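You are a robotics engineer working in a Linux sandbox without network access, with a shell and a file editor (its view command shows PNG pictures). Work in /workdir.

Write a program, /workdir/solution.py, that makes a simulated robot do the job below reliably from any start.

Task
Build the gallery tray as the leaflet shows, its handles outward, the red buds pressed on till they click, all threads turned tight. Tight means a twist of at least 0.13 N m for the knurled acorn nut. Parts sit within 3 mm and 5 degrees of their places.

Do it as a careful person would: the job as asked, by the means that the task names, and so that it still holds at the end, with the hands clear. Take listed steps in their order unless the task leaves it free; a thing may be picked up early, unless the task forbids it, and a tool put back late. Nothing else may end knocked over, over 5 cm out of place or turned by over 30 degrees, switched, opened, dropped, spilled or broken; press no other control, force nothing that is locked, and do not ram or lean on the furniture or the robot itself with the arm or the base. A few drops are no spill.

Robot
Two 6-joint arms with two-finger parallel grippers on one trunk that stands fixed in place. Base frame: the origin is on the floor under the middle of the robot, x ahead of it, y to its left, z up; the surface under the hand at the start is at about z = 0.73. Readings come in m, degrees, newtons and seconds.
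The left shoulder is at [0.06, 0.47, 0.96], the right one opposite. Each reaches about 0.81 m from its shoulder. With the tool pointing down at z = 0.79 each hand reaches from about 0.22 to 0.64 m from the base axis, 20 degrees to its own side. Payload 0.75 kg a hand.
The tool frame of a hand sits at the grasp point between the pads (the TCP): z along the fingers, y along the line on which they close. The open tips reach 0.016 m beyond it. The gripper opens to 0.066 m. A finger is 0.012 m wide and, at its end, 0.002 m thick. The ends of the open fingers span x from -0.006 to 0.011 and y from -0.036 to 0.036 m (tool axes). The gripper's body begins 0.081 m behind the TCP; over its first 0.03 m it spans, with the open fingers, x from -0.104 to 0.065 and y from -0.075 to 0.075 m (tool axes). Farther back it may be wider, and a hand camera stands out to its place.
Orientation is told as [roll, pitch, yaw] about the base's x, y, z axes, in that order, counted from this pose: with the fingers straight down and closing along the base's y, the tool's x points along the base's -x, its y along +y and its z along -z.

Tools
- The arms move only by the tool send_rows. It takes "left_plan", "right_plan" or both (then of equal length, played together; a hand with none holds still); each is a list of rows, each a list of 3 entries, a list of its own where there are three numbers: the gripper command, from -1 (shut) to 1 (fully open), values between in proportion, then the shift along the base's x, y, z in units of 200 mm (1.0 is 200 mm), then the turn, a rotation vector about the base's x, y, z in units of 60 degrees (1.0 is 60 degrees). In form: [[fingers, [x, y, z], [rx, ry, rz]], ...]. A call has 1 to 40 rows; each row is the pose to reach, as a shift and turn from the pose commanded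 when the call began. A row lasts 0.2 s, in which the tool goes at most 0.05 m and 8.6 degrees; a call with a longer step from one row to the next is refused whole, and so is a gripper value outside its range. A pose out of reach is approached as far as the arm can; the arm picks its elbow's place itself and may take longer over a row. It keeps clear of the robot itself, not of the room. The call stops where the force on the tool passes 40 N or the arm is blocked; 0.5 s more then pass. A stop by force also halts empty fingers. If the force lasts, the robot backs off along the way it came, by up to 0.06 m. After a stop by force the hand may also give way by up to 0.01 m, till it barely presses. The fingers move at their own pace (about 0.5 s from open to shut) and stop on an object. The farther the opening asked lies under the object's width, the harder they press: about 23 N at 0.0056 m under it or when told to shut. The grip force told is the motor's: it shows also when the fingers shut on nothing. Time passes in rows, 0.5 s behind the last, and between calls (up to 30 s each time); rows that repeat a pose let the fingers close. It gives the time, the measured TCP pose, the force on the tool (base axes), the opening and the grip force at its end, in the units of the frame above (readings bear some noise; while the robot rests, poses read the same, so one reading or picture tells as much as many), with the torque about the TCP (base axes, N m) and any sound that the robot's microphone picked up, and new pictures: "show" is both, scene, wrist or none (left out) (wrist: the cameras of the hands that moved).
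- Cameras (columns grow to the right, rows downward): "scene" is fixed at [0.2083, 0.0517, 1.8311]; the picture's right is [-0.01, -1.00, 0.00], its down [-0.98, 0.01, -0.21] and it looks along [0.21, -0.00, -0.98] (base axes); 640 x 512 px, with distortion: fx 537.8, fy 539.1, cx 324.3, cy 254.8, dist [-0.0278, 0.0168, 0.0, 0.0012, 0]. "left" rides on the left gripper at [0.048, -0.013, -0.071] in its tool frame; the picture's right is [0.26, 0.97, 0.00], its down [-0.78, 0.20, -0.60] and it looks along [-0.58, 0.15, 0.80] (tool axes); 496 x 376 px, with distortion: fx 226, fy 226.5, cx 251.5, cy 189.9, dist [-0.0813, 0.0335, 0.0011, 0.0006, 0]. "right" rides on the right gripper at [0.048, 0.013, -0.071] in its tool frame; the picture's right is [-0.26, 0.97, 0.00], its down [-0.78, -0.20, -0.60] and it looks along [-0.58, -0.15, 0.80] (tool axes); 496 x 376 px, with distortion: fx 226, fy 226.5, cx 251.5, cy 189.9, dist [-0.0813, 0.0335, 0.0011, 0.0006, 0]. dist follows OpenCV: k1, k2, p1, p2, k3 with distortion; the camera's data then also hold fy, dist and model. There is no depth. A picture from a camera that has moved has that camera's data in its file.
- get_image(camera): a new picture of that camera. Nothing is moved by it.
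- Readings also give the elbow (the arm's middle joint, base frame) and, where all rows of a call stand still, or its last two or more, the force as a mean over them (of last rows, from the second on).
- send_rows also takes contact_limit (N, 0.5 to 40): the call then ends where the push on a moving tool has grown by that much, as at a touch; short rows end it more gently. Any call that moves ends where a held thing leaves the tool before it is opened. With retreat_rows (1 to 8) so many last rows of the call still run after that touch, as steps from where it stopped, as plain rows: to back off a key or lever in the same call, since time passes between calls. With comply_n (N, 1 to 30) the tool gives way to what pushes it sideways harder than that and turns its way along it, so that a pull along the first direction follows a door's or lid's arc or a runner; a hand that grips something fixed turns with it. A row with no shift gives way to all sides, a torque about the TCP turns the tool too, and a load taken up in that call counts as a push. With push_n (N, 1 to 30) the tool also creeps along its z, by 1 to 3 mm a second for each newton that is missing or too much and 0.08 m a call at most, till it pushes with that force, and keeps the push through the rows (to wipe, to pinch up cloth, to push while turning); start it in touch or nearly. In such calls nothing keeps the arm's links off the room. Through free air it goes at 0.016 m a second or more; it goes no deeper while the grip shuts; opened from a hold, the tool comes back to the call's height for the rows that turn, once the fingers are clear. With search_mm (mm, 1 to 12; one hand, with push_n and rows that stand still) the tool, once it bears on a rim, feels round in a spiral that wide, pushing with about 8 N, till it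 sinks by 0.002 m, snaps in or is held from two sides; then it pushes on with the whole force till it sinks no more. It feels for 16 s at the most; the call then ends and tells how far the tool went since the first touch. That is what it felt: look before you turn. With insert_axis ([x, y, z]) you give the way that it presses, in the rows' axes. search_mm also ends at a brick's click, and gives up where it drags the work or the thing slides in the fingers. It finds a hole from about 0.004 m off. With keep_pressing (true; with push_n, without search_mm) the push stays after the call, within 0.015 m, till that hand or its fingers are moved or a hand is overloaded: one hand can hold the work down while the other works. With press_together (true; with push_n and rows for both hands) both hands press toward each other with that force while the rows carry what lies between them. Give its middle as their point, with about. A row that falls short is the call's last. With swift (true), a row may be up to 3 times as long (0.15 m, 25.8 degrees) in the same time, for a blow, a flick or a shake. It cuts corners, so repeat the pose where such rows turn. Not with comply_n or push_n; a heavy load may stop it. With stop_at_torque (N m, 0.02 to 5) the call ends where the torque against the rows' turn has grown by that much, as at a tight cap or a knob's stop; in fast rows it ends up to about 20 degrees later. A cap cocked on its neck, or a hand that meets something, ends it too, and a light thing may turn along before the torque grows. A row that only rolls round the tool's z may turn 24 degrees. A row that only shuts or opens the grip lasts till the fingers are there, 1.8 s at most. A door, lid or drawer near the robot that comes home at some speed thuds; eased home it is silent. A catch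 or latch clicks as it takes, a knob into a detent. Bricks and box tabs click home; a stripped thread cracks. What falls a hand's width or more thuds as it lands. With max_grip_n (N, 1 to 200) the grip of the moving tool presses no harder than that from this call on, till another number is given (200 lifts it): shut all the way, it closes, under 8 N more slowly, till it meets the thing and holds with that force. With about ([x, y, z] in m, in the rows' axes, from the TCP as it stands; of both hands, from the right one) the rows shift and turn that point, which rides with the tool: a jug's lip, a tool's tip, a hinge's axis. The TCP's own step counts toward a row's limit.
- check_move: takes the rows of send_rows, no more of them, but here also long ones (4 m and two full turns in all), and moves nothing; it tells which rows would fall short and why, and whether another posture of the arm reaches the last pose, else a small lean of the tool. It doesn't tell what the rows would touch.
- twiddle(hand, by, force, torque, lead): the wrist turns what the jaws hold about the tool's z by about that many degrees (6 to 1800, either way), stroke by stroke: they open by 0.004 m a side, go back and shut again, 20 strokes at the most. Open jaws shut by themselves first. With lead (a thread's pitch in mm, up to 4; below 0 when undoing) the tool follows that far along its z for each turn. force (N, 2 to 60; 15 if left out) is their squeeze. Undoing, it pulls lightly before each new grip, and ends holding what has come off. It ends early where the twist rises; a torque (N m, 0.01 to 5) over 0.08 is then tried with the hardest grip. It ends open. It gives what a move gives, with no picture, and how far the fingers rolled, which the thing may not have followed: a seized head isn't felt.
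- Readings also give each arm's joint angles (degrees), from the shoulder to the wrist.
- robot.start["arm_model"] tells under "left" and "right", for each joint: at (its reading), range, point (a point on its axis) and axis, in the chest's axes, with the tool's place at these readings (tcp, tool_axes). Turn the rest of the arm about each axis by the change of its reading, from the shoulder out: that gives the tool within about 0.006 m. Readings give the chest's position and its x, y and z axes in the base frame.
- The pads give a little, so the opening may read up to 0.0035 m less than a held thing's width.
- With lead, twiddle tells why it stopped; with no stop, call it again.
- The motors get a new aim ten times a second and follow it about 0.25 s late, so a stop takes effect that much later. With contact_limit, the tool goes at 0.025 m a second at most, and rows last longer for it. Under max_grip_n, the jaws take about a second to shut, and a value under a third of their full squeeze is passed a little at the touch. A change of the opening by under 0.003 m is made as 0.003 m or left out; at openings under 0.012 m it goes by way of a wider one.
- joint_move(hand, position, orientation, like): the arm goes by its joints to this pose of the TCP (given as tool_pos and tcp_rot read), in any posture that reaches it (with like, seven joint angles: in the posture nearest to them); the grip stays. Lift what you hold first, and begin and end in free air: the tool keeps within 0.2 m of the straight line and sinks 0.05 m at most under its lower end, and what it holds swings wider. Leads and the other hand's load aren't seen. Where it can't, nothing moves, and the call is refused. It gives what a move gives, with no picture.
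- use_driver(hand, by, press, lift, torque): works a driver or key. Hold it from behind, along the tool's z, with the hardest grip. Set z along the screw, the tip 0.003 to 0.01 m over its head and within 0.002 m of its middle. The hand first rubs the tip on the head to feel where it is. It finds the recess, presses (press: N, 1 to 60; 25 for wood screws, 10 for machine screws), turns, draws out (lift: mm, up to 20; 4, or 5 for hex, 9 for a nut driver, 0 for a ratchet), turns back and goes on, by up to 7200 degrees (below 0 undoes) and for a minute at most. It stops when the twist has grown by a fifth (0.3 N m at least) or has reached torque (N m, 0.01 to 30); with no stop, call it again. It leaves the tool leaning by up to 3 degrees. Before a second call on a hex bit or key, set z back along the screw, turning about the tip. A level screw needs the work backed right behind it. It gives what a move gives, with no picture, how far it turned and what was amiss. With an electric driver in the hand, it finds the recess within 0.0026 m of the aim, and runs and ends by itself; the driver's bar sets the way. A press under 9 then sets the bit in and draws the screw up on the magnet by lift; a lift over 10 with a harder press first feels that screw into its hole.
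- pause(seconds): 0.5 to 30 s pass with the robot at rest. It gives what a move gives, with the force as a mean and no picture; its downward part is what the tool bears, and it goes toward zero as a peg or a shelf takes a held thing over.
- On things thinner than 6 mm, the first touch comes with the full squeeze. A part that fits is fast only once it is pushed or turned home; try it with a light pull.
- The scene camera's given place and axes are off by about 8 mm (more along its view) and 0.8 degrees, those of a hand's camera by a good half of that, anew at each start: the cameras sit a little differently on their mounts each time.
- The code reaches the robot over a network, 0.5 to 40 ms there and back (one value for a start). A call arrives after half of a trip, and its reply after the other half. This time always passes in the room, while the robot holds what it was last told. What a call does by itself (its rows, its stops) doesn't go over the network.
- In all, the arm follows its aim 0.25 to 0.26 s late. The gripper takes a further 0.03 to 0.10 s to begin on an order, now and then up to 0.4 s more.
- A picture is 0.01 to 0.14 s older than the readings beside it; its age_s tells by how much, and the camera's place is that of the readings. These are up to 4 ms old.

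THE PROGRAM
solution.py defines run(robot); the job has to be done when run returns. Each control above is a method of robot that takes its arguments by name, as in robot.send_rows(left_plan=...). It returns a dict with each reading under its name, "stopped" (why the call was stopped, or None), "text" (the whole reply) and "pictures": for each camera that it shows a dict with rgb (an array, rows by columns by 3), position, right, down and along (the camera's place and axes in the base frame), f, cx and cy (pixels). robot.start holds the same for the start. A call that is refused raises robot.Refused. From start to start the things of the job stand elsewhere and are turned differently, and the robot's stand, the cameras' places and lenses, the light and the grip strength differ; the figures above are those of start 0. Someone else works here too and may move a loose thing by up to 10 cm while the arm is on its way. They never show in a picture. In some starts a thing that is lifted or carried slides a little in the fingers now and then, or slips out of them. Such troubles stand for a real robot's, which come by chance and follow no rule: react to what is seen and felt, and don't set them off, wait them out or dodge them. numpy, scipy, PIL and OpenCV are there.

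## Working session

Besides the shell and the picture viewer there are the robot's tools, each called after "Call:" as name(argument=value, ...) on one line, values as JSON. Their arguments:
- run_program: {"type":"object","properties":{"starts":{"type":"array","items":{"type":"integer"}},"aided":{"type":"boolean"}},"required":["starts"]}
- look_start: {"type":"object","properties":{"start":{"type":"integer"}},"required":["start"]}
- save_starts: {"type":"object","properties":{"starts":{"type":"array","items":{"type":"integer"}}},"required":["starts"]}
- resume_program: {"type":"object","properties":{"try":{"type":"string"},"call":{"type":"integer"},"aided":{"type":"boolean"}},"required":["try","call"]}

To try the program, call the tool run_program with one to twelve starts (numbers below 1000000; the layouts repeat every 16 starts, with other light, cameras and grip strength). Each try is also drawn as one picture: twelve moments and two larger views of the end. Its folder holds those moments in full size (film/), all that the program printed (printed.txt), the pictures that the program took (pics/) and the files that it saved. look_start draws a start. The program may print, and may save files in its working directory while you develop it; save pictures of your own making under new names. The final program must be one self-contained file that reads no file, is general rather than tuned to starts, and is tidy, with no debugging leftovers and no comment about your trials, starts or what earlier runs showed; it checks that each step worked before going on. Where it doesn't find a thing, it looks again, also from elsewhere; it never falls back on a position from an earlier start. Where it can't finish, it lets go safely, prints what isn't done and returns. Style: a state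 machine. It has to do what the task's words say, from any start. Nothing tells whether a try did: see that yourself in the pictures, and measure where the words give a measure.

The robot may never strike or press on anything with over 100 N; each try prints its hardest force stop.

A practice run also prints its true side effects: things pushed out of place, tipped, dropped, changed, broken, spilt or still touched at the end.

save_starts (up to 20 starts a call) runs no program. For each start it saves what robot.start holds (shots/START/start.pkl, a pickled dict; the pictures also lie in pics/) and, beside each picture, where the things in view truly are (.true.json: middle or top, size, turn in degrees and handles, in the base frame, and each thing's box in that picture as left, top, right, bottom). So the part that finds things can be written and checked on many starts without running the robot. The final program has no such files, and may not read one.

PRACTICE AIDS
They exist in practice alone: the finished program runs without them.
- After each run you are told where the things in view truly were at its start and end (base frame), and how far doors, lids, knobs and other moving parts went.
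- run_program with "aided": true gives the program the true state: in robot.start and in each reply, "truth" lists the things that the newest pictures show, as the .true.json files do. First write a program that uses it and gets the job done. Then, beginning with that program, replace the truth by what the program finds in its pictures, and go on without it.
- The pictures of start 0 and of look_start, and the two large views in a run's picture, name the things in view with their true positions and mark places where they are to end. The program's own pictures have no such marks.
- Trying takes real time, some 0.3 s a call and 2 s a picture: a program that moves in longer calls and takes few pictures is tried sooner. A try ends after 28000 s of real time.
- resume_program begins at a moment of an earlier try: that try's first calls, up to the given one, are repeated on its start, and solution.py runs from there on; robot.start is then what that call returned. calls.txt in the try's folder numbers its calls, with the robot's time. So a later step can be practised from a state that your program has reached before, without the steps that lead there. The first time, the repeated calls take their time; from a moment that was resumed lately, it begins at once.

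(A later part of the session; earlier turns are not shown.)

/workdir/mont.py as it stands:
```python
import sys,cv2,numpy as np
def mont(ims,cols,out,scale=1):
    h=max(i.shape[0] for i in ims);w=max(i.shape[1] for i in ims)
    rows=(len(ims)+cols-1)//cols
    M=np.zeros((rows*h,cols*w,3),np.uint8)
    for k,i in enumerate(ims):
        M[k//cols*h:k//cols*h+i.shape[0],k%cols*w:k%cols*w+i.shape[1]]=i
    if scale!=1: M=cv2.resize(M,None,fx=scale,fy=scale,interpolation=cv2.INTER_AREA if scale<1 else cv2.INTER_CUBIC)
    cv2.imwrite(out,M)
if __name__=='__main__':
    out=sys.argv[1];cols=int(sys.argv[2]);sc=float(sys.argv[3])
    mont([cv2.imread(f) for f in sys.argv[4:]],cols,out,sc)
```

```bash
cd /workdir && cat src/h_job.py && cat dev.py
```

```text
# ---------------------------------------------------------------- the job

NUT_OPENING = 24.5 * MM
NUT_TOOL_HEIGHT = 18.7 * MM
TIGHT = .17


class Job:
    """The state machine. Each state does one piece of work, checks it and names the next state."""

    STEPS = ('baluster', 'rail', 'handle', 'nut', 'rosette', 'bud')
    PATIENCE = {'survey': 3, 'make_room': 22, 'plate': 6, 'draw': 14, 'baluster': 34, 'rail': 10, 'handle': 14,
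                'nut': 34, 'rosette': 16, 'bud': 20, 'check': 4}

    def __init__(self, robot):
        self.worker, self.seats, self.state, self.visits = Worker(robot), tray_seats(), 'survey', Counter()
        self.world, self.planner, self.hand = self.worker.world, self.worker.planner, self.worker.left

    def run(self):
        try:
            while self.state != 'done':
                self.step()
        except Stuck as reason:
            print(f'Giving up: {reason}.')
        self.finish()

    def step(self):
        self.visits[self.state] += 1
        if self.visits[self.state] > self.PATIENCE[self.state]:
            raise Stuck(f'the step "{self.state}" does not work out')
        try:
            if self.state != 'survey' and not self.world.known('frame'):
                self.worker.find('frame')
                self.state = 'draw' if self.seats[0].done else self.state
            self.state = self.assemble(self.state) if self.state in self.STEPS else getattr(self, self.state)()
        except Setback as setback:
            print(f'Setback in step "{self.state}": {setback}.')
            self.recover()

    def recover(self):
        for _ in range(3):
            try:
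                return self.worker.free_hands()
            except Setback as setback:
                print(f'Setback while freeing the hands: {setback}.')

    def finish(self):
        if self.state != 'done':
            self.recover()
        for hand in self.world.hands:
            try:
                self.worker.park(hand)
            except Setback as setback:
                print(f'The {hand.side} hand could not be parked: {setback}.')
        missing = Counter(seat.kind for seat in self.seats if not seat.done)
        print('Not done: ' + ', '.join(f'{count} x {kind}' for kind, count in missing.items()) if missing else
              'The tray is built.')

    def open_seats(self, kind):
        return [seat for seat in self.seats if seat.kind == kind and not seat.done]

    def survey(self):
        self.worker.survey()
        self.worker.search(lambda: all(len(self.world.known(kind)) >= count for kind, count in COUNT.items()),
                           self.world.mat.p)
        for rail in self.world.known('rail'):
            self.planner.kept_free['battens'] = rail.cloud()
        return 'make_room'

    def cleared(self, purpose, outline):
        """Whether nothing lies within an outline that is to be kept free; else one thing is taken out of it."""
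        self.planner.kept_free[purpose] = outline
        blockers = [thing for thing in self.planner.blockers(outline) if thing.failures < 3]
        if blockers:
            kind = blockers[0].kind
            self.worker.transfer([thing for thing in blockers if thing.kind == kind], self.planner.handy(kind))
        return not blockers

    def make_room(self):
        """Sets the frame where it can take the plate, and clears the way on from there."""
        frame = self.worker.frame
        R, p = self.planner.staging_place(frame)
        place = (R, p) if self.planner.stud_span(R, p) < STUD_REACH else self.planner.building_place((R, p))
        self.planner.kept_free['rail'] = self.planner.relay_place(place)
        if not self.cleared('way', self.planner.way((R, p), place)):
            return 'make_room'
        if self.planner.takes_plate(frame):
            return 'plate'
        self.worker.transfer([frame], lambda axes, middles: 25 * np.linalg.norm(middles - p, axis=1)
                             + 4 * abs(axes[:, 0] @ R[:, 1]))
        self.worker.inspect(frame.p, 1)
        return 'make_room'

    def plate(self):
        if not self.planner.takes_plate(self.worker.frame):
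            return 'make_room'
        self.mount_large('plate')
        return 'draw' if self.seats[0].done else 'plate'

    def draw(self):
        """Draws frame and plate to where the left hand reaches every stud from straight above."""
        frame = self.worker.frame
        if self.planner.workable(frame):
            self.planner.kept_free['way'] = self.planner.way(frame.pose())
            return self.STEPS[0]
        place = self.planner.building_place(frame.pose())
        if self.cleared('way', self.planner.way(frame.pose(), place)):
            self.worker.drag(self.seats[0].part, *place)
        return 'draw'

    def assemble(self, kind):
        if not self.open_seats(kind):
            return (*self.STEPS, 'check')[self.STEPS.index(kind) + 1]
        if not self.planner.workable(self.worker.frame):
            return 'draw'
        unfinished = [seat for seat in self.open_seats(kind) if seat.part]
        if unfinished:
            (self.tighten if kind == 'nut' else self.press_on_top)(unfinished[0])
        else:
            (self.mount_small if kind in RADIUS else self.mount_large)(kind)
        return kind

    def ready_part(self, kind):
        """A part that the left hand can take and mount, and its goals; if there is none, one is moved nearer."""
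        def goals(_):
            return self.planner.seat_goals(self.worker.frame, self.open_seats(kind))

        parts = self.worker.find(kind)
        plans = [(self.planner.best_pick(t, [self.hand], self.planner.grips(t, True), goals(t)), t) for t in parts]
        cost, part = min(((plan[0] + t.failures if plan else np.inf, t) for plan, t in plans), key=lambda e: e[0])
        if cost < 2.2 + .3 * self.visits[kind] / COUNT[kind] or kind == 'plate' and cost < np.inf:
            return part, goals
        if kind != 'rail' or self.cleared('rail', self.planner.relay_place(self.worker.frame.pose())):
            self.worker.transfer(parts, self.planner.handy(kind))
        return None, None

    def note_seated(self, kind):
        for thing in self.world.loose(kind):
            for seat in self.open_seats(kind):
                if self.worker.seated(thing, seat):
                    self.worker.attach(thing, seat)
                    self.planner.kept_free.pop(kind, None)
                    return True
        return False

    def mount_large(self, kind):
        worker = self.worker
        worker.find(kind)
        if self.note_seated(kind):
            return
        part, goals = self.ready_part(kind)
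        if not part:
            return
        worker.pick(part, [self.hand], True, goals)
        watchers = []
        if kind != 'handle':
            R, p = worker.frame.pose()
            sweep = np.concatenate([p + footprint('plate') @ R.T + z * UP for z in (.08, .12, .16, .2)])
            watchers = worker.post_watcher(p + .06 * UP, np.r_[sweep, sweep[-len(sweep) // 2:] - [.13, 0, -.05]])
        worker.mount(self.open_seats(kind), watchers).push_home()
        self.hand.caught = False
        worker.let_go(self.hand, 6 * MM, .06)
        worker.look(self.hand, *watchers)
        if not self.note_seated(kind):
            worker.inspect(part.p - .03 * UP, 2)
            if not self.note_seated(kind):
                raise Setback(f'the {kind} is not down on its seat')

    def mount_small(self, kind):
        part, goals = self.ready_part(kind)
        if not part:
            return
        hand, worker = self.hand, self.worker
        worker.pick(part, [hand], True, goals)
        fitting = worker.mount(self.open_seats(kind))
        seat, part = fitting.seat, hand.held
        if kind == 'nut':
            seat.part = part
            hand.roll(hand.joints[5] + STROKE)
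        elif kind == 'bud':
            seat.part = part
            seat.fast = any('snap' in hand.go((*fitting.aim(fitting.top - push), .003), touching=True)
                            for push in (17, 24))
        else:
            fitting.push_home()
        hand.relax()
        hand.held, hand.caught = None, False
        worker.attach(part, seat)
        if kind == 'nut':
            hand.work_fingers(NUT_OPENING)
            return self.tighten(seat)
        self.leave(seat)

    def leave(self, seat):
        """Lets go of a small part on its seat and checks from above that it is there."""
        self.worker.let_go(self.hand, 7 * MM, max(seat.top - seat.p[2], HEIGHT[seat.kind]) + .015)
        fit = self.worker.look(self.hand).get(seat.part)
        if fit and fit.size > 12 and fit.present < .15:
            self.world.forget(seat.part)
            seat.part, seat.fast = None, seat.kind not in ('nut', 'bud')
            raise Setback(f'the {seat.kind} is not on its stud')

    def tighten(self, seat):
        """Turns a nut that is on its thread, stroke by stroke, till the twist shows it tight."""
        hand, frame = self.hand, self.worker.frame
        p = frame.p + frame.R @ seat.p + UP * NUT_TOOL_HEIGHT
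        R = frame.R @ DOWN
        R = R @ rot_z(hand.solve(R, p)[5] - STROKE)
        hand.set_grip(NUT_OPENING)
        if norm(hand.p - p) > .012:
            self.worker.use(hand)
            self.worker.travel(hand, R, p + .03 * UP)
        free = 1.
        for stroke in range(13):
            hand.roll(hand.joints[5] - STROKE)
            if norm(hand.p - p) > 1 * MM:
                hand.go((R, p, .006), touching=True)
            hand.work_fingers(None)
            if hand.opening < 14 * MM:
                break
            stopped = hand.roll(hand.joints[5] + STROKE, stop_at_torque=.09)['stopped']
            free = min(free, .13 if stopped else max(hand.twist, .06))
            if stopped or hand.twist > free + .08:
                for _ in range(5):
                    hand.roll(8 * DEG, 3 * DEG)
                    seat.fast = hand.twist > free + TIGHT
                    if seat.fast or hand.joints[5] < -STROKE - 10 * DEG:
                        break
                hand.relax()
            if seat.fast:
                break
            hand.work_fingers(NUT_OPENING)
        self.leave(seat)

    def press_on_top(self, seat):
        """Presses a bud that stands on its stud with the shut fingers till it clicks."""
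        hand, frame = self.hand, self.worker.frame
        goals = self.planner.seat_goals(frame, [seat])
        own_p = TIP + UP * (HEIGHT['bud'] + 3 * MM)
        _, R, p, _ = self.planner.best_goal(hand, DOWN, own_p, 0, goals, hand.joints, Obstacles([]))
        if R is None:
            raise Setback('the bud is out of reach')
        self.worker.use(hand)
        hand.set_grip(None)
        self.worker.travel(hand, R, p + 5 * MM * UP)
        hand.settle(R, p + 4 * MM * UP, .5 * MM)
        seat.fast = any('snap' in hand.go((R, p - push * MM * UP, .003), touching=True) for push in (16, 24, 31))
        hand.go((R, p + 6 * MM * UP, .008))
        hand.set_grip(.03)
        self.leave(seat)

    def check(self):
        self.worker.inspect(self.worker.frame.p + .03 * UP, 2)
        return 'done'


def run(robot):
    Job(robot).run()
"""development harness around core.Job: trace, snapshots for labelling, checkpoints"""
import os,sys,pickle,time,traceback,json,io,copy
os.environ['OMP_NUM_THREADS']=os.environ['OPENBLAS_NUM_THREADS']='1'
sys.path.insert(0,'/workdir')
import numpy as np,cv2,core
from core import *
np.set_printoptions(linewidth=200,suppress=True,precision=1)
NAME={'frame':'frame','plate':'plate','rail':'rail','handle':'handle','baluster':'balu','nut':'knur','rosette':'rose','bud':'enam'}
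class Halt(BaseException): pass
class Proxy:
    def __init__(s,robot,cfg): s.r,s.start,s.Refused,s.n,s.t,s.truth,s.cfg,s.depth=robot,robot.start,robot.Refused,0,robot.start.get('t',0),[],cfg,0;s.f=open('trace.txt','w',buffering=1);s.t0=s.t;s.rows=[]
    def log(s,*a): print(f'{s.n:4d} {s.t:6.1f}','  '*s.depth+' '.join(str(x) for x in a),file=s.f)
    def send_rows(s,**k):
        if s.t-s.t0>s.cfg.get('seconds',1e9): raise Halt('time')
        s.n+=1;r=s.r.send_rows(**k);s.t=r['t'];h='left' if 'left_plan' in k else 'right';s.last=r
        s.rows.append((s.n,k,{a:b for a,b in r.items() if a not in('pictures','truth','text')}))
        if r['stopped'] or 'heard' in r['text']: s.log('!!',r['stopped'],[l for l in r['text'].split('\n') if 'heard' in l])
        return r
    def joint_move(s,**k):
        s.n+=1;r=s.r.joint_move(**k);s.t=r['t'];s.last=r;s.log('joint_move',k['hand'],r['stopped'],r[k['hand']+'_tool_pos'],r[k['hand']+'_tcp_rot']);s.rows.append((s.n,k,{a:b for a,b in r.items() if a not in('pictures','truth','text')}));return r
    def get_image(s,**k):
        s.n+=1;r=s.r.get_image(**k);s.truth=r.get('truth',[]);s.pic=r['pictures'][k['camera']];return r
def versus(t,truth):
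    c=t.p+t.R@((CLOUDS[t.kind].min(0)+CLOUDS[t.kind].max(0))/2);L=[u for u in truth if NAME.get(t.kind,'?') in u['name']]
    if L:
        u=min(L,key=lambda u:norm(u['centre']-c));d=(c-u['centre'])*1e3
        if norm(d)<40: return f"{t.kind}{np.round(d,1)}t{tilt_of(t.R)/DEG:.0f}/{u['tilt']:.0f}"
    return f'{t.kind}?{np.round(c*1e3)}t{tilt_of(t.R)/DEG:.0f}'
def short(a):
    if isinstance(a,Thing): return f'{a.kind}@{np.round(a.p*1e3).astype(int)}'
    if isinstance(a,Hand): return a.side
    if isinstance(a,Seat): return f'seat-{a.kind}{np.round(a.p[:2]*1e3).astype(int)}'
    if isinstance(a,(list,tuple)): return '['+','.join(filter(None,map(short,a)))+']'
    if isinstance(a,np.ndarray): return str(np.round(a*1e3,1)) if a.shape==(3,) else ''
    if isinstance(a,float): return '%.4g'%a
    return str(a) if isinstance(a,(int,str,bool,np.bool_)) else ''
PX=None
def wrap(cls,name,after=None):
    f=getattr(cls,name,None)
    if f is None or hasattr(f,'orig'): return
    def g(self,*a,**k):
        if not after: PX.log(name,short(a))
        PX.depth+=not after
        try: r=f(self,*a,**k)
        except Setback as e:
            if not getattr(e,'told',0): PX.log('SETBACK',e);e.told=1
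            raise
        finally: PX.depth-=not after
        if after: after(self,a,k,r)
        elif isinstance(r,(bool,np.bool_)): PX.log(name,'->',r)
        return r
    g.orig=f;setattr(cls,name,g)
def after_go(h,a,k,r):
    R,p=a[-1][:2];F=np.array(PX.last[h.side+'_force'])
    PX.log('go',h.side[0],len(a),short(p),'miss',short(h.p-p),np.round(turn_of(h.R@R.T)/DEG,1),'T'*k.get('touching',0),'op%.1f'%(h.opening*1e3),'Fz%.0f'%F[2],'q',np.round(h.joints/DEG).astype(int))
def after_view(w,a,k,v):
    v.n,v.truth=PX.n,PX.truth
    if PX.cfg.get('snap',1): os.makedirs('snap',exist_ok=True);cv2.imwrite(f'snap/{v.n:04d}.png',PX.pic['rgb'][...,::-1])
def after_in(w,a,k,fits):
    v=a[0];W=w.world;Ts=[W.mat]+W.known()+v.hand.fingers
    key=[t for t in fits if t.parent is v.hand and t.kind in COUNT or t.kind in('frame','plate','rail')]
    PX.log('look',v.hand.side[0],v.n,' '.join(f'{t.kind[:4]}{"*"*(t.parent is v.hand)}:{f.share:.2f}/{f.size:.0f}'+('' if f.taken else 'X')+(f'/s{f.strain:.0f}' if f.strain>15 else '') for t,f in fits.items() if t in key or not f.taken and f.size>15),'|',' '.join(versus(t,v.truth) for t in key if t.parent in W.hands or t.kind=='frame') if v.truth else '')
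    if PX.cfg.get('snap',1):
        d=dict(n=v.n,side=v.hand.side,focal=v.focal,centre=v.centre,lens=v.lens,R=v.R,eye=v.eye,opening=v.opening,joints=v.joints,he=(v.hand.camera.own_R,v.hand.camera.own_p),state=JOB.state,truth=v.truth,errors=v.hand.errors.copy())
        with W.looking_back():
            W.enter(v);d['R'],d['eye']=v.R,v.eye
            d['things']=[dict(id=id(t),kind=t.kind,R=t.R,p=t.p,parent=None if not t.parent else getattr(t.parent,'side','frame'),fit=(fits[t].share,fits[t].size,fits[t].taken,fits[t].present) if t in fits else None) for t in Ts]
        pickle.dump(d,open(f'snap/{v.n:04d}.pkl','wb'))
def checkpoint(job):
    w=job.worker;keep=w.robot,w.segmenter,w.views;w.robot=w.segmenter=w.left.robot=w.right.robot=None;w.views=[]
    os.makedirs('ck',exist_ok=True);pickle.dump((job,PX.r.dump() if type(PX.r).__name__=='Mock' else None),open(f'ck/{PX.n:04d}.pkl','wb'))
    w.robot,w.segmenter,w.views=keep;w.left.robot=w.right.robot=w.robot
def run(robot,cfg=None):
    global PX,JOB
    cfg=cfg or json.load(open('/workdir/cfg.json'));PX=Proxy(robot,cfg);t0=time.time();c0=time.process_time()
    for n in 'survey search find post_watcher grasp pick let_go put_down transfer drag inspect mount attach free_hands lower'.split()+cfg.get('wrap',[]): wrap(Worker,n)
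    for n in 'engage slip_on feel_in push_home'.split(): wrap(Fitting,n)
    for n in 'tighten press_on_top leave'.split(): wrap(Job,n)
    wrap(Hand,'go',after_go);wrap(Worker,'take_view',after_view);wrap(Worker,'take_in',after_in)
    wrap(Hand,'work_fingers',lambda h,a,k,r:PX.log('fingers',short(a),'-> %.1f'%(h.opening*1e3)))
    wrap(Hand,'wiggle',lambda h,a,k,r:PX.log('wiggle','miss',short(h.p-a[1])))
    wrap(Hand,'roll',lambda h,a,k,r:PX.log('roll %.0f'%(a[0]/DEG),'q6 %.0f twist %.3f op %.1f'%(h.joints[5]/DEG,h.twist,h.opening*1e3),short(h.p)))
    wrap(World,'forget',lambda w,a,k,r:PX.log('forget',short(a)));wrap(World,'add',lambda w,a,k,r:PX.log('add',short(r),'t%.0f'%(tilt_of(r.R)/DEG)))
    if cfg.get('resume'):
        JOB=pickle.load(open(cfg['resume'],'rb'))[0];w=JOB.worker;w.robot=w.left.robot=w.right.robot=PX;w.segmenter=core.Segmenter();PX.n=int(cfg['resume'][-8:-4])
        if cfg.get('patch'): exec(cfg['patch'],dict(globals(),job=JOB))
    else: JOB=Job(PX)
    job=JOB;step=Job.step;S=[];rec=Job.recover;nset=[0]
    def mystep(self):
        if self.state in cfg.get('until',[]): raise Halt('until')
        if nset[0]>=cfg.get('setbacks',99): raise Halt('setbacks')
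        checkpoint(self);PX.log('=====',self.state);S.append(f'{self.state[:4]}@{PX.n}');step(self)
    def myrec(self): nset[0]+=1;print(f'  (call {PX.n})');rec(self)
    Job.step,Job.recover=mystep,myrec
    try: job.run()
    except Halt as e: print('HALT',e);checkpoint(job)
    except Exception: traceback.print_exc(file=sys.stdout);PX.log(traceback.format_exc())
    finally: Job.step,Job.recover=step,rec
    pickle.dump(PX.rows,open('rows.pkl','wb'))
    if cfg.get('steps',1): print(' '.join(S))
    print(f'state {job.state} calls {PX.n} sim {PX.t:.0f}s real {time.time()-t0:.0f}s cpu {time.process_time()-c0:.0f}s setbacks {nset[0]}')
    return job
```

View /workdir/v/m.png

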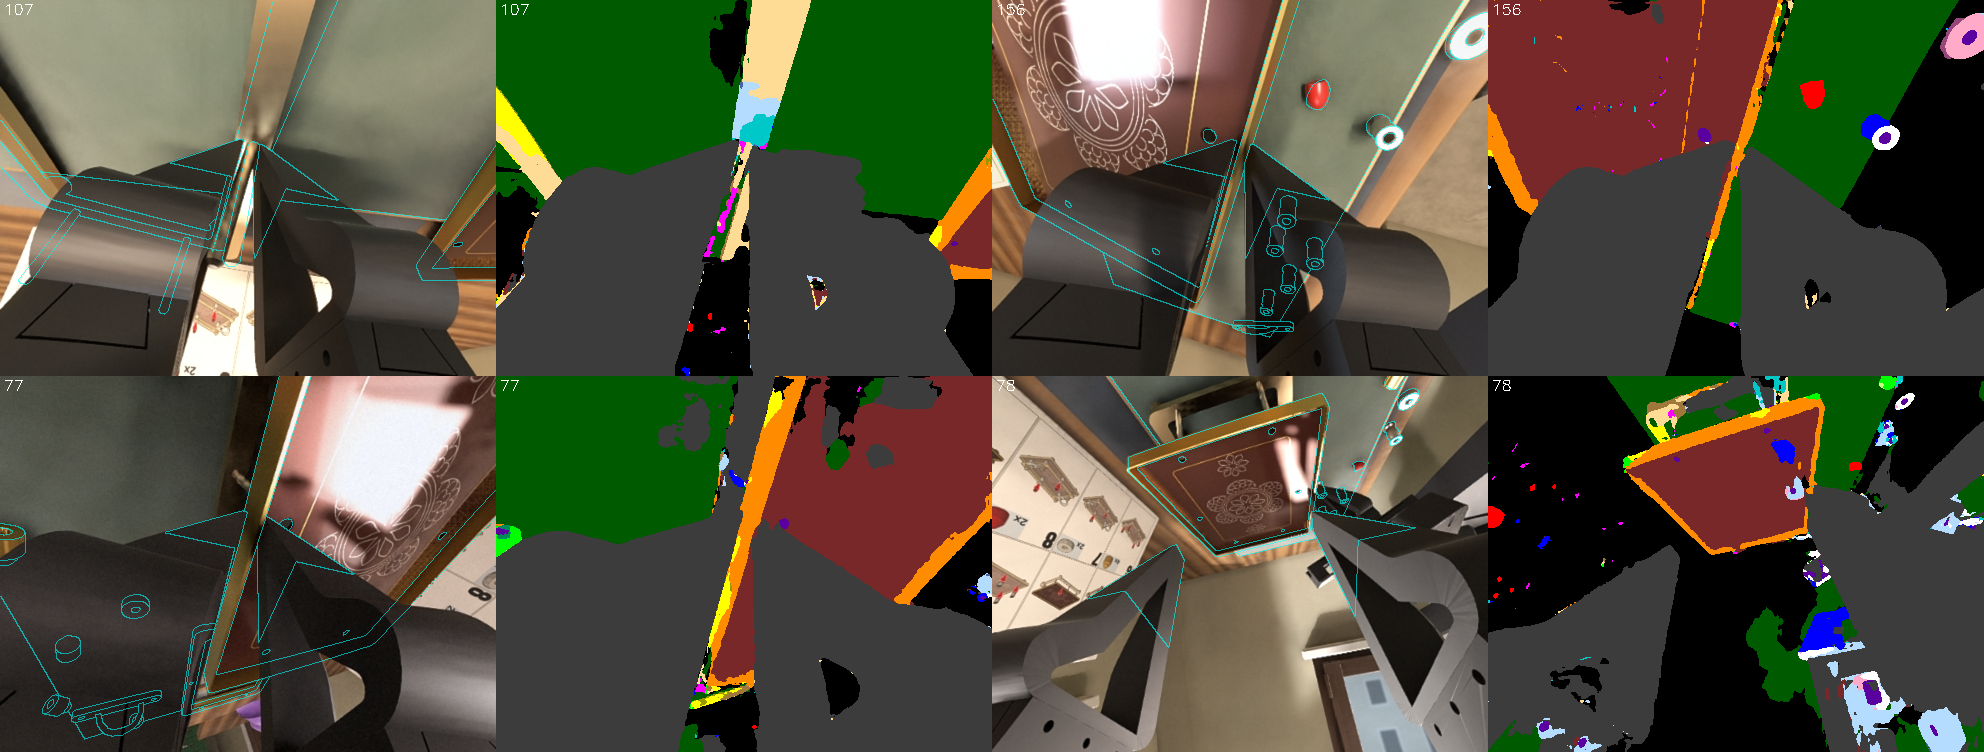

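```bash
cd /workdir && cat tt && cat sv.py && cat runs/026_start52/printed.txt && ./tt 026_start52 100 140
```

```text
#!/bin/bash
./trc runs/$1 $2 $3 ${4:-150} | grep -v " find \|free_h\|let_go\| pick \|go r\| search" | sed 's/  */ /g; s/\[ /[/g; s/ q \[.*//; s/; the commanded.*//'
"""sv.py run n... : snapshots with the believed outlines, and the CNN's labels"""
from dev import *
import mont,glob,types
PAL=np.array([[0,0,0],[60,60,60],[0,90,0],[255,220,150],[160,120,60],[255,0,255],[120,40,40],[255,140,0],[255,255,0],[150,150,0],[180,220,255],[70,100,160],[0,200,200],[0,0,255],[255,255,255],[255,170,200],[150,70,120],[0,255,0],[0,140,90],[200,255,120],[255,0,0],[130,0,60],[90,0,160]],'u1')
_r={}
def load(f):
    d=pickle.load(open(f,'rb'));v=object.__new__(View);v.focal,v.centre,v.lens,v.size=d['focal'],d['centre'],d['lens'],np.array([496,376]);v.R=np.eye(3);k=tuple(v.focal)
    if k not in _r:
        if len(_r)>4: _r.clear()
        y,x=np.mgrid[:376,:496];_r[k]=v.rays(np.c_[x.ravel(),y.ravel()])
    v.all=_r[k];v.R,v.eye=d['R'],d['eye'];v.rgb=cv2.imread(f[:-3]+'png')[...,::-1].copy();v.d=d;v.T=[(t['kind'],t['R'],t['p']) for t in d['things']];return v
def edges(rgb,L,s=1):
    im=cv2.resize(rgb,None,fx=s,fy=s,interpolation=cv2.INTER_CUBIC);L=cv2.resize(L,None,fx=s,fy=s,interpolation=0);e=np.zeros(L.shape,bool);e[1:]|=L[1:]!=L[:-1];e[:,1:]|=L[:,1:]!=L[:,:-1]
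    im[e]=(im[e]*.4+np.array([0,255,255])*.6).astype('u1');return im
if __name__=='__main__':
    run=sys.argv[1];mode=os.environ.get('M','oc');ims=[];seg=Segmenter();z=int(os.environ.get('Z',1))
    for n in sys.argv[2:]:
        r,n=n.split(':') if ':' in n else (run,n)
        v=load(f'runs/{r}/snap/{int(n):04d}.pkl');L=cast(v.T,v.eye,v.all@v.R.T)[1].reshape(376,496).astype('u1')
        for m in mode:
            im=edges(v.rgb,L,z) if m=='o' else cv2.resize(v.rgb,None,fx=z,fy=z,interpolation=cv2.INTER_CUBIC) if m=='r' else PAL[cv2.resize(seg(v.rgb),None,fx=2*z,fy=2*z).argmax(2)]
            if 'C' in os.environ: a,b,c,d=[int(x)*z for x in os.environ['C'].split(',')];im=im[b:d,a:c]
            im=im[...,::-1].copy();cv2.putText(im,n,(3,14),0,.5,(255,255,255));ims.append(im)
    mont.mont(ims,int(os.environ.get('W',4 if len(mode)==2 else 3)),'v/m.png')
Setback in step "baluster": stopped in row 5 (left hand): the held thing left the tool; the commanded pose is now the measured one.
  (call 135)
Setback in step "baluster": the baluster is not where it was.
  (call 261)
Setback in step "rail": there is no place for the bud.
  (call 315)
Setback in step "rail": the frame is not where it was.
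  (call 371)
Setback in step "rail": the fingers did not close on the rail.
  (call 398)
HALT setbacks
surv@0 make@28 plat@28 draw@108 draw@128 balu@128 balu@137 balu@157 balu@178 balu@196 balu@216 balu@257 balu@263 balu@285 rail@285 rail@301 rail@319 rail@336 rail@373 balu@385 rail@385
state rail calls 400 sim 558s real 1103s cpu 50s setbacks 5
 100 120.1 go l 1 [449.1 98.5 839.8] miss [-1.4 0.3 -1. ] [0.3 0.2 -0.1] op2.7 Fz-7
 101 121.8 go l 1 [449.1 98.5 827.3] miss [-0.7 -0.5 -0.2] [0.1 0.5 0.2] T op2.7 Fz-1
 102 121.8 look l 102 fram:0.00/14X hand:0.00/20X balu:0.41/22X plat*:0.65/114 | frame[-0.2 0.8 -0. ]t0/0 plate[-1.5 1.4 -0.6]t1/0
 103 121.8 look r 103 fing*:0.39/53X plat:0.87/328 fram:0.09/115X | plate[-1.4 1. 0.6]t0/0 frame[-0.2 0.8 -0. ]t0/0
 103 121.8 slip_on -> True
 103 121.8 engage -> True
 103 121.8 push_home []
 104 125.2 go l 2 [448.9 98.3 777.9] miss [0.4 0.1 3.3] [0.1 0.1 0.1] T op2.7 Fz4
 105 126.6 fingers [0.0087] -> 9.3
 106 128.5 go l 1 [450.2 95.9 841.8] miss [-0.5 1. -4.2] [0.1 -0. 0.1] op9.3 Fz-2
 107 128.5 look l 107 plat:0.91/138 fram:0.06/50X | frame[-2.4 2. -0. ]t0/0
 108 128.5 look r 108 plat:0.81/289/s15 fram:0.12/136X | frame[-2.4 2.1 -0. ]t0/0
 108 128.5 attach [plate@[541 94 763],seat-plate[0 0]]
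 108 128.5 ===== draw
 108 128.5 drag [plate@[540 96 762],[515.6 394.1 740. ]]
 108 128.5 grasp [plate@[540 96 762],[left]]
 110 138.0 go l 3 [544.1 227.6 806.7] miss [-0.8 -1. 2.6] [-0. -0.2 -0. ] op16.3 Fz2
 111 138.0 look l 111 plat:0.76/160 fram:0.00/46X | frame[-1.9 1.9 -0. ]t0/0
 112 139.1 go l 1 [544.9 227.3 807. ] miss [-0.7 0.3 -1.5] [0.3 0.4 -0.1] op16.3 Fz0
 113 140.4 go l 1 [544.9 227.3 786. ] miss [0.4 -0.6 -0. ] [0. -0.1 0.1] op16.3 Fz2
 114 141.7 go l 1 [544.9 227.3 780.5] miss [0.2 0.5 0.2] [0.1 -0. -0.2] T op16.3 Fz4
 115 142.6 fingers [] -> 2.7
 116 145.7 go l 1 [520. 346.8 782. ] miss [-1.7 -10.3 -1.3] [-0.2 0. -0.9] T op2.7 Fz-3
 117 145.7 look l 117 fing*:0.49/34X plat:0.49/112X fram:0.00/8X | frame[-2.6 1.9 0. ]t0/0
 118 148.6 go l 1 [520.1 436.3 782.1] miss [-0.4 -9.8 -1.8] [-0.3 0.3 -1.2] T op2.7 Fz-5
 119 148.6 look l 119 fing*:0.46/34X plat:0.45/112X fram:0.00/9X | frame[0.2 2.4 0. ]t0/0
 120 151.5 go l 1 [520.2 525.7 782.2] miss [1.8 -9.7 -0.2] [-0. 0.4 -1.3] T op2.7 Fz-2
 121 151.5 look l 121 fing*:0.48/35X plat:0.48/112X fram:0.00/8X | frame[0.5 1.9 0. ]t0/0
 123 153.1 fingers [0.0127] -> 12.5
 124 154.8 go l 1 [522.1 516.4 841.9] miss [1. 0.8 -1.6] [0.1 0.1 0.2] op12.5 Fz-3
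 124 154.8 inspect [[517.5 384.9 740. ],2]
 125 159.5 go l 2 [532. 419.5 905.9] miss [-0.8 -0.9 0.2] [-0.1 -0.1 0.2] op65.9 Fz-1
 126 159.5 look l 126 plat:0.72/320 fram:0.04/107X | frame[-1.4 3.2 -0.1]t0/0
 127 162.9 go l 1 [474.8 354.4 900.9] miss [1.1 0.2 5.4] [-0. -0.5 0.3] op65.9 Fz-1
 128 162.9 look l 128 mat:0.98/164X/s41 plat:0.78/408 fram:0.00/120X hand:0.44/52X | frame[-1.9 0.9 0.2]t0/0
 128 162.9 ===== draw
 128 162.9 ===== baluster
 128 162.9 grasp [baluster@[403 226 740],[left]]
 129 166.2 go l 2 [399.9 225.2 798.2] miss [-0.4 -1.7 1.2] [-0.3 -0.3 -0.4] op30.0 Fz2
 130 166.2 look l 130 plat:0.67/67 bud:0.42/41X | 
 131 167.5 go l 1 [399.8 225.1 798.2] miss [-0.4 -0.2 -0. ] [0. 0.1 -0.3] op30.0 Fz2
 132 168.8 go l 1 [399.8 225.1 775. ] miss [0.2 0.5 -0.5] [0.3 0.1 -0.1] op30.0 Fz3
 133 169.7 go l 1 [399.8 225.1 771. ] miss [-0. -1. 0.2] [-0.2 0.1 0.1] T op30.0 Fz2
 134 170.6 fingers [] -> 14.6
 134 170.6 mount [[seat-baluster[112 45],seat-baluster[-112 45],seat-baluster[-112 -45],seat-baluster[112 -45],seat-baluster[0 72],seat-baluster
 134 170.6 engage []
 135 172.6 !! stopped in row 5 (left hand): the held thing left the tool
 135 172.6 SETBACK stopped in row 5 (left hand): the held thing left the tool
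 135 172.6 lower [left]
 135 172.6 forget [baluster@[402 225 822]]
 136 173.5 fingers [0.007] -> 6.1
 137 175.2 go l 1 [398.7 224.9 900. ] miss [3.9 -2.6 4.6] [-0.6 -0.8 0.1] op6.1 Fz-3
 137 175.2 ===== baluster
 137 175.2 grasp [baluster@[390 382 740],[left]]
 138 178.2 go l 2 [387.4 380.8 798.2] miss [-1.6 -2.2 6.4] [-0.3 -0.8 -0.1] op30.0 Fz2
 139 178.2 look l 139 plat:0.68/128 fram:0.00/66X hand:0.45/120X | frame[-1.6 1.2 0.1]t0/0
 140 179.7 go l 1 [387.4 380.8 798.3] miss [-0.3 -2.2 -0.4] [-0.1 0. -0.2] op30.0 Fz2
```

```bash
cd /workdir && ./tt 026_start52 256 400 130 | grep -v "go l\|fingers \[" | cut -c1-150
```

```text
 257 336.4 look l 257 plat:0.77/177 rail:0.47/14X fram:0.00/14X balu:0.08/51X | frame[-1.1 2. 0. ]t0/0
 257 336.4 ===== baluster
 257 336.4 transfer [[baluster@[252 59 742]]]
 257 336.4 grasp [baluster@[252 59 742],[left,right]]
 259 341.9 add baluster@[299 59 729] t3
 259 341.9 look l 259 fing*:0.12/51X fing*:0.16/46X balu:0.00/43X | 
 261 348.5 forget [baluster@[252 59 742]]
 261 348.5 add nut@[338 -8 750] t94
 261 348.5 look l 261 fing*:0.42/51X fing*:0.03/46X rail:0.50/19 balu:0.00/38X nut:0.38/54X | 
 261 348.5 SETBACK the baluster is not where it was
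 263 351.9 ===== baluster
 263 351.9 grasp [baluster@[301 59 730],[left]]
 265 356.6 look l 265 rail:0.74/82/s21 hand:0.47/17X | 
 267 358.2 look l 267 rail:0.66/103 hand:0.37/43X nut:0.47/39X rose:0.30/51X | 
 272 363.8 mount [[seat-baluster[0 -72]]]
 272 363.8 engage []
 274 368.5 look l 274 plat:0.61/331 fram:0.03/59X balu:0.19/33X balu:0.05/65X balu*:0.72/56 | frame[-1.2 1.9 0. ]t0/0 balus
 276 369.9 look l 276 plat:0.60/313 fram:0.00/66X balu:0.11/47X balu:0.09/65X balu*:0.73/60 | frame[-1.3 1.9 0. ]t0/0 balus
 276 369.9 slip_on [0]
 279 373.8 slip_on -> True
 279 373.8 engage -> True
 279 373.8 push_home []
 281 382.5 wiggle miss [-1.7 0.6 5.3]
 282 383.2 attach [baluster@[587 382 767],seat-baluster[0 -72]]
 282 383.2 leave [seat-baluster[0 -72]]
 285 386.2 look l 285 plat:0.69/319/s19 fram:0.00/73X balu:0.08/70X balu:0.21/62X | frame[-0.4 1. 0. ]t0/0
 285 386.2 ===== baluster
 285 386.2 ===== rail
 285 386.2 transfer [[rosette@[403 -40 740]]]
 285 386.2 grasp [rosette@[403 -40 740],[left,right]]
 287 391.2 forget [rosette@[307 -52 734]]
 287 391.2 look l 287 rail:0.78/196 rose:0.00/93X | 
 289 393.0 look l 289 rail:0.75/181 | 
 294 399.0 put_down [left]
 296 404.0 look l 296 plat:0.58/126 rail:0.78/29 fram:0.00/21X balu:0.26/72X rose*:0.31/66X | frame[-0.3 1. 0. ]t0/0 roset
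 301 410.9 ===== rail
 301 410.9 transfer [[bud@[375 203 748]]]
 301 410.9 grasp [bud@[375 203 748],[left,right]]
 303 416.6 look l 303 fram:1.00/5 | frame[-0.4 1. 0. ]t0/0
 305 420.3 look l 305 plat:0.36/80X | 
 307 422.4 look l 307 plat:0.52/67 fram:0.75/9 | frame[0.4 0.7 0. ]t0/0
 313 429.1 put_down [left]
 315 434.3 look l 315 plat:0.74/51 bud*:0.68/34 | bud?[351. 325. 762.]t35
 315 434.3 SETBACK there is no place for the bud
 316 437.1 put_down [left]
 316 437.1 SETBACK there is no place for the bud
 316 437.1 lower [left]
 319 443.2 ===== rail
 319 443.2 transfer [[rail@[538 -197 747]]]
 319 443.2 grasp [rail@[538 -197 747],[left,right]]
 322 451.6 look r 322 rail:0.94/200 | 
 329 459.6 look r 329 rail*:0.61/149 | rail[-0.6 1.4 1.7]t1/1
 329 459.6 put_down [right]
 331 466.8 look r 331 fing*:0.45/35X nut:0.15/15X rail*:0.48/152X | rail[-0.8 1.2 2.2]t0/1
 336 473.7 look r 336 rail:0.95/185 nut:0.32/33X | 
 336 473.7 ===== rail
 336 473.7 grasp [rail@[497 67 740],[left]]
 339 482.5 look l 339 plat:0.23/76X rail:0.94/106 fram:0.34/23X | frame[1.5 -0.2 -0. ]t0/0
 341 483.9 look l 341 plat:0.47/76X rail:0.77/234 fram:0.39/17X balu:0.00/25X balu:0.27/22X | frame[1.5 -0.2 -0. ]t0/0
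 349 492.3 look l 349 plat:0.30/75X fram:0.61/8 rail*:0.62/198 | frame[-0.3 1.5 -0. ]t0/0 rail[-1.6 0.7 0.3]t1/1
 349 492.3 post_watcher [[517.7 382.5 800. ]]
 349 492.3 mount [[seat-rail[0 0]],[]]
 349 492.3 engage []
 351 497.9 look l 351 plat:0.62/100 fram:0.00/26X hand:0.09/23X balu:0.15/58X/s19 rail*:0.50/200X | frame[-0.3 1.2 -0. ]t0/0
 353 499.8 look l 353 plat:0.52/89 balu:0.13/32X balu:0.09/50X rail*:0.51/202 | rail[-0.5 -0.5 0. ]t1/1
 355 501.3 look l 355 plat:0.50/78 balu:0.45/21X balu:0.21/21X rail*:0.53/195 | rail[-0.9 -1.4 -0.4]t0/0
 357 502.5 look l 357 plat:0.67/70 balu:0.28/25X balu:0.18/17X rail*:0.52/194 | rail[-0.7 -1. -0.3]t0/1
 357 502.5 slip_on [0]
 363 508.3 look l 363 plat:0.46/43X rail*:0.44/187X | rail[-1.1 -1.1 0.2]t0/1
 363 508.3 slip_on -> True
 363 508.3 engage -> True
 363 508.3 push_home []
 367 513.4 look l 367 plat:0.75/151 rail:0.44/370X fram:0.03/21X hand:0.00/15X balu:0.21/18X balu:0.12/18X | frame[-0.3 0.5 -0. 
 367 513.4 inspect [[515.4 381.9 765.2],2]
 369 515.6 forget [frame@[518 381 740]]
 369 515.6 look l 369 plat:0.02/85X rail:0.56/532 | 
 371 519.4 look l 371 rail:0.46/539X hand:0.00/18X | 
 373 521.1 ===== rail
 375 523.2 look l 375 rail:0.59/518 | 
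 375 523.2 forget [frame@[509 387 740]]
 377 525.2 look l 377 rail:0.35/502X hand:0.48/96X | 
 377 525.2 forget [frame@[521 408 740]]
 377 525.2 forget [frame@[521 408 740]]
 377 525.2 forget [frame@[521 408 740]]
 379 529.0 look l 379 rail:0.40/414X hand:0.04/20X | 
 379 529.0 forget [frame@[520 378 740]]
 379 529.0 forget [frame@[520 378 741]]
 381 532.3 look l 381 rail:0.22/208X | 
 381 532.3 forget [frame@[515 378 740]]
 381 532.3 forget [frame@[518 378 741]]
 381 532.3 forget [frame@[518 378 741]]
 383 536.2 look l 383 rail:0.40/515X hand:0.00/16X bud:0.42/44X | 
 383 536.2 forget [frame@[518 378 740]]
 383 536.2 forget [frame@[517 378 744]]
 383 536.2 forget [frame@[517 378 741]]
 385 539.8 look l 385 rail:0.42/185X | 
 385 539.8 forget [frame@[518 378 740]]
 385 539.8 ===== baluster
 385 539.8 ===== rail
 385 539.8 grasp [rail@[516 382 795],[left]]
 387 544.5 look l 387 plat:0.13/138X rail:0.20/290X/s20 fram:0.00/36X balu:0.02/35X balu:0.02/46X | frame[-11.9 -0.7 0.3]t
 389 545.9 look l 389 plat:0.13/106X rail:0.09/355X fram:0.08/36X balu:0.00/30X balu:0.03/46X balu:0.00/24X | frame[-19.9 -0
 391 547.3 add nut@[604 394 755] t125
 391 547.3 look l 391 plat:0.12/84X rail:0.09/350X fram:0.00/34X hand:0.05/19X balu:0.00/31X balu:0.10/42X balu:0.00/24X | fr
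 398 555.3 SETBACK the fingers did not close on the rail
```

```bash
cd /workdir && sed -n 1,202p src/c_view.py
```

```text
# ---------------------------------------------------------------- pictures

class Segmenter:
    """A small U-net that scores every second pixel of a hand camera's picture for each class."""

    WIDTHS = (24, 40, 56, 72)
    DOWN_BLOCKS = (1, 1, 1, 3)
    UP_BLOCKS = (1, 2, 2)

    def __init__(self):
        widths, sizes = self.WIDTHS, [(4, 3, self.WIDTHS[0])]
        for stage, width in enumerate(widths):
            sizes += [(2, widths[stage - 1], width)] * (stage > 0) + [(3, width, width)] * self.DOWN_BLOCKS[stage]
        for stage in (2, 1, 0):
            sizes += [(1, widths[stage + 1], widths[stage])]
            sizes += [(3, widths[stage], widths[stage])] * self.UP_BLOCKS[stage]
        sizes += [(1, widths[0], 32), (1, 32, HOLE + 1)]
        data, at, self.layers = zlib.decompress(base64.b85decode(''.join(WEIGHTS.split()))), 0, []
        for size, inputs, outputs in sizes:
            scale, bias = np.frombuffer(data, '<f4', 2 * outputs, at).reshape(2, -1)
            steps = np.frombuffer(data, 'i1', size * size * inputs * outputs, at + 8 * outputs)
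            at += 8 * outputs + len(steps)
            self.layers.append((size, steps.reshape(-1, outputs) * scale, bias))

    def __call__(self, rgb):
        layers = iter(self.layers)

        def convolve(x, rectify=True):
            size, weights, bias = next(layers)
            stride = 2 - size % 2
            margin = (size - stride) // 2
            x = np.pad(np.maximum(x, 0) if rectify else x, ((margin, margin), (margin, margin), (0, 0)))
            windows = np.lib.stride_tricks.sliding_window_view(x, (size, size), (0, 1))[::stride, ::stride]
            rows = windows.transpose(0, 1, 3, 4, 2).reshape(-1, len(weights))
            return (rows @ weights + bias).reshape(*windows.shape[:2], -1)

        height, width = rgb.shape[:2]
        x = convolve(np.pad(rgb, ((0, -height % 16), (0, -width % 16), (0, 0)), 'edge').astype('f4') / 64 - 1.7, False)
        skips = []
        for stage, blocks in enumerate(self.DOWN_BLOCKS):
            if stage:
                x = convolve(x)
            for _ in range(blocks):
                x = x + convolve(x)
            skips.append(x)
        for stage in (2, 1, 0):
            x = convolve(x).repeat(2, 0).repeat(2, 1) + skips[stage]
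            for _ in range(self.UP_BLOCKS[stage]):
                x = x + convolve(x)
        return convolve(convolve(x))[:height // 2, :width // 2]


class Outline:
    """Points on the visible outline of a model, with the class inside each and the picture's normal outward."""

    def __init__(self, points, normals, classes, beyond, weights):
        self.points, self.normals, self.classes, self.beyond, self.weights = points, normals, classes, beyond, weights


class View:
    """One picture of a hand camera as class maps of half its size. R and eye are the camera's believed pose."""

    def __init__(self, hand, picture, scores):
        self.hand, self.joints, self.opening = hand, hand.joints.copy(), hand.opening
        self.focal = np.array([picture['f'], picture.get('fy', picture['f'])])
        self.centre = np.array([picture['cx'], picture['cy']])
        self.lens = np.array(picture.get('dist', np.zeros(5)), float)
        self.size = np.array(picture['rgb'].shape[1::-1])
        scores = np.ascontiguousarray(scores.transpose(2, 0, 1))
        self.labels, top = scores.argmax(0), scores.max(0)
        second = np.where(scores == top, -99, scores).max(0)
        self.margins = (scores - np.where(scores == top, second, top)).reshape(-1, scores.shape[2])
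        self.chances = np.exp(np.maximum(scores - top, -30))
        self.chances /= self.chances.sum(0)
        self.R, self.eye = np.eye(3), np.zeros(3)

    def project(self, points):
        seen = (points - self.eye) @ self.R
        x, y = np.moveaxis(seen[..., :2] / np.maximum(seen[..., 2:], 1e-3), -1, 0)
        r2 = np.minimum(x * x + y * y, 4)
        k1, k2, p1, p2, _ = self.lens
        gain = 1 + r2 * (k1 + r2 * k2)
        return self.centre + self.focal * np.stack([x * gain + 2 * p1 * x * y + p2 * (r2 + 2 * x * x),
                                                    y * gain + 2 * p2 * x * y + p1 * (r2 + 2 * y * y)], -1)

    def rays(self, pixels):
        matrix = np.array([[self.focal[0], 0, self.centre[0]], [0, self.focal[1], self.centre[1]], [0, 0, 1]])
        flat = cv2.undistortPointsIter(np.asarray(pixels, float).reshape(-1, 1, 2), matrix, self.lens, None, None,
                                       (cv2.TERM_CRITERIA_COUNT, 10, 0)).reshape(-1, 2)
        return unit(np.c_[flat, np.ones(len(flat))]) @ self.R.T

    def shows(self, points, border=3):
        pixels, ahead = self.project(points), (points - self.eye) @ self.R[:, 2]
        inside = ((pixels > border) & (pixels < self.size - 1 - border)).all(-1)
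        return inside & (ahead > np.maximum(.02, .5 * np.linalg.norm(points - self.eye, axis=-1)))

    def label_at(self, pixels):
        cells = np.clip((pixels + .5) / 2, 0, self.size // 2 - 1).astype(int)
        return self.labels[cells[..., 1], cells[..., 0]]

    def outline(self, model, others, reach):
        """The part of a model's outline that is in the picture, within reach (m) and hidden by nothing."""
        kind, R, p = model
        edges = [s.outline((self.eye - p) @ R) for s in SHAPES[kind]]
        own = np.concatenate([s.points[e] for s, e in zip(SHAPES[kind], edges)])
        spans = np.concatenate([s.spans[e] for s, e in zip(SHAPES[kind], edges)])
        points = own @ R.T + p
        distance = np.linalg.norm(points - self.eye, axis=1)
        keep = self.shows(points) & (distance < reach)
        if kind.startswith('finger'):
            keep &= own[:, 2] > -12 * MM
        if keep.sum() < 6:
            return None
        own, points, distance = own[keep], points[keep], distance[keep]
        pixels = self.project(points)
        along = (self.project(points + spans[keep] @ R.T / 100) - pixels) * 100
        normals = unit(along[:, ::-1] * [1, -1])
        sides = np.stack([pixels - .5 * normals, pixels + .5 * normals], 1)
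        far, classes, which = (a.reshape(-1, 2) for a in cast([model] + others, self.eye, self.rays(sides)))
        flip = (which[:, 1] == 0) & ((which[:, 0] != 0) | (classes[:, 0] == HOLE) | (far[:, 1] < far[:, 0] - 4 * MM))
        normals[flip], classes[flip], which[flip] = -normals[flip], classes[flip, ::-1], which[flip, ::-1]
        keep = (which[:, 0] == 0) & (classes[:, 0] != classes[:, 1]) & (far.min(1) > distance - 4 * MM)
        if not kind.startswith('finger'):
            keep &= (self.label_at(pixels + 2 * normals) != FINGER) | (which[:, 1] == 0) | (classes[:, 1] == FINGER)
            keep &= self.label_at(pixels - 2 * normals) != FINGER
        if kind == 'mat':
            keep &= (self.label_at(pixels + 2 * normals) <= MAT) & (self.label_at(pixels - 2 * normals) <= MAT)
        weights = np.minimum(np.linalg.norm(along, axis=1) / 3, 1.5)
        if weights[keep].sum() < 5:
            return None
        return Outline(own[keep], normals[keep], classes[keep, 0], classes[keep, 1], weights[keep])

    def borders(self, pixels, outline, reach):
        """How far along each normal, within reach (pixels), the inner class ends; nan where it doesn't."""
        steps = np.arange(-np.ceil(reach.max()), np.ceil(reach.max()) + 1)
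        probes = pixels[:, None] + steps[:, None] * outline.normals[:, None]
        cells = np.clip((probes - .5) / 2, 0, self.size // 2 - 1).astype('f4')
        cells[..., 1] += outline.classes[:, None] * len(self.labels)
        margin = cv2.remap(self.margins, cells, None, cv2.INTER_LINEAR)
        ends = (margin[:, :-1] > 0) & (margin[:, 1:] <= 0)
        offsets = steps[:-1] + margin[:, :-1] / np.maximum(margin[:, :-1] - margin[:, 1:], 1e-6)
        offsets = np.where(ends & (abs(offsets) < reach[:, None]), offsets, np.inf)
        offsets = offsets[np.arange(len(pixels)), abs(offsets).argmin(1)]
        past = pixels + (np.nan_to_num(offsets, posinf=0) + 1.5)[:, None] * outline.normals
        beyond = self.label_at(past)
        covered = (beyond == FINGER) & (outline.beyond != FINGER) & (outline.classes != FINGER)
        covered |= (outline.classes == MAT) & (beyond != OTHER)
        return np.where(np.isfinite(offsets) & ~covered, offsets, np.nan)


class Fit:
    """A model moved, within its doubt (6 x 6), till its outline lies on the borders of the picture's classes.

    share is how much of the outline then agrees, present how much of it shows the model's classes at all,
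    strain how far the move goes against the doubt; information and pull describe the measurement.
    """

    def __init__(self, view, model, doubt, others, reach=.5):
        kind, self.R, self.p = model
        self.shift, self.size, self.share, self.present, self.strain = np.zeros(6), 0., 0., 0., 0.
        self.bare, self.taken = 0., False
        prior = np.diag([0.] * 6 + [1 / .2 ** 2] + [1 / .12 ** 2] * 2)
        prior[:6, :6] = np.linalg.inv(doubt)
        outline, moved = None, np.inf
        for stage in range(8):
            if moved > 1:
                outline, moved = view.outline((kind, self.R, self.p), others, reach), 0
            if outline is None:
                self.size = 0.
                return
            points = outline.points @ self.R.T + self.p
            pixels = view.project(points)
            slope = ((view.project(points + 1e-5 * np.eye(3)[:, None]) - pixels) * outline.normals).sum(-1).T / 1e-5
            J = np.c_[slope, np.cross(points - self.p, slope), np.ones(len(points)), outline.normals]
            spread = np.sqrt(((J[:, :6] @ doubt) * J[:, :6]).sum(1))
            search = np.maximum(np.minimum(3 * spread + 2, 60) * .55 ** stage, 2.5)
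            offsets = view.borders(pixels, outline, search)
            found, offsets, step = np.isfinite(offsets), np.nan_to_num(offsets), np.zeros(9)
            for _ in range(4):
                miss = offsets - J @ step
                weights = found * outline.weights / (.16 * search) ** 2 / (1 + (miss / (.3 * search)) ** 2) / 2
                H, b = J.T @ (J * weights[:, None]), J.T @ (weights * offsets)
                step = np.linalg.solve(H + prior, b - prior[:, :6] @ self.shift)
            b += H[:, :6] @ self.shift
            self.shift += step[:6]
            self.p, self.R = model[2] + self.shift[:3], turn(self.shift[3:]) @ model[1]
            change = abs(J[:, :6] @ step[:6]).max()
            moved += change
            if search.max() <= 2.5 and change < .5:
                break
        self.size = outline.weights.sum()
        self.share = outline.weights @ (found & (abs(offsets - J @ step) < 1.3)) / self.size
        inner = view.label_at(pixels - 1.5 * outline.normals)
        self.present = outline.weights @ np.isin(inner, CLASSES[kind] + [HOLE]) / self.size
        self.bare = outline.weights @ np.isin(inner, (OTHER, MAT)) / self.size
        self.strain = self.shift @ prior[:6, :6] @ self.shift
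        blur = H[:6, 6:] @ np.linalg.inv((H + prior)[6:, 6:])
        H, b = H[:6, :6] - blur @ H[6:, :6], b[:6] - blur @ b[6:]
        floor = np.linalg.inv(np.eye(6) + H @ np.diag([(.08 * MM) ** 2] * 3 + [(.04 * DEG) ** 2] * 3))
        self.information, self.pull = floor @ H, floor @ b
```

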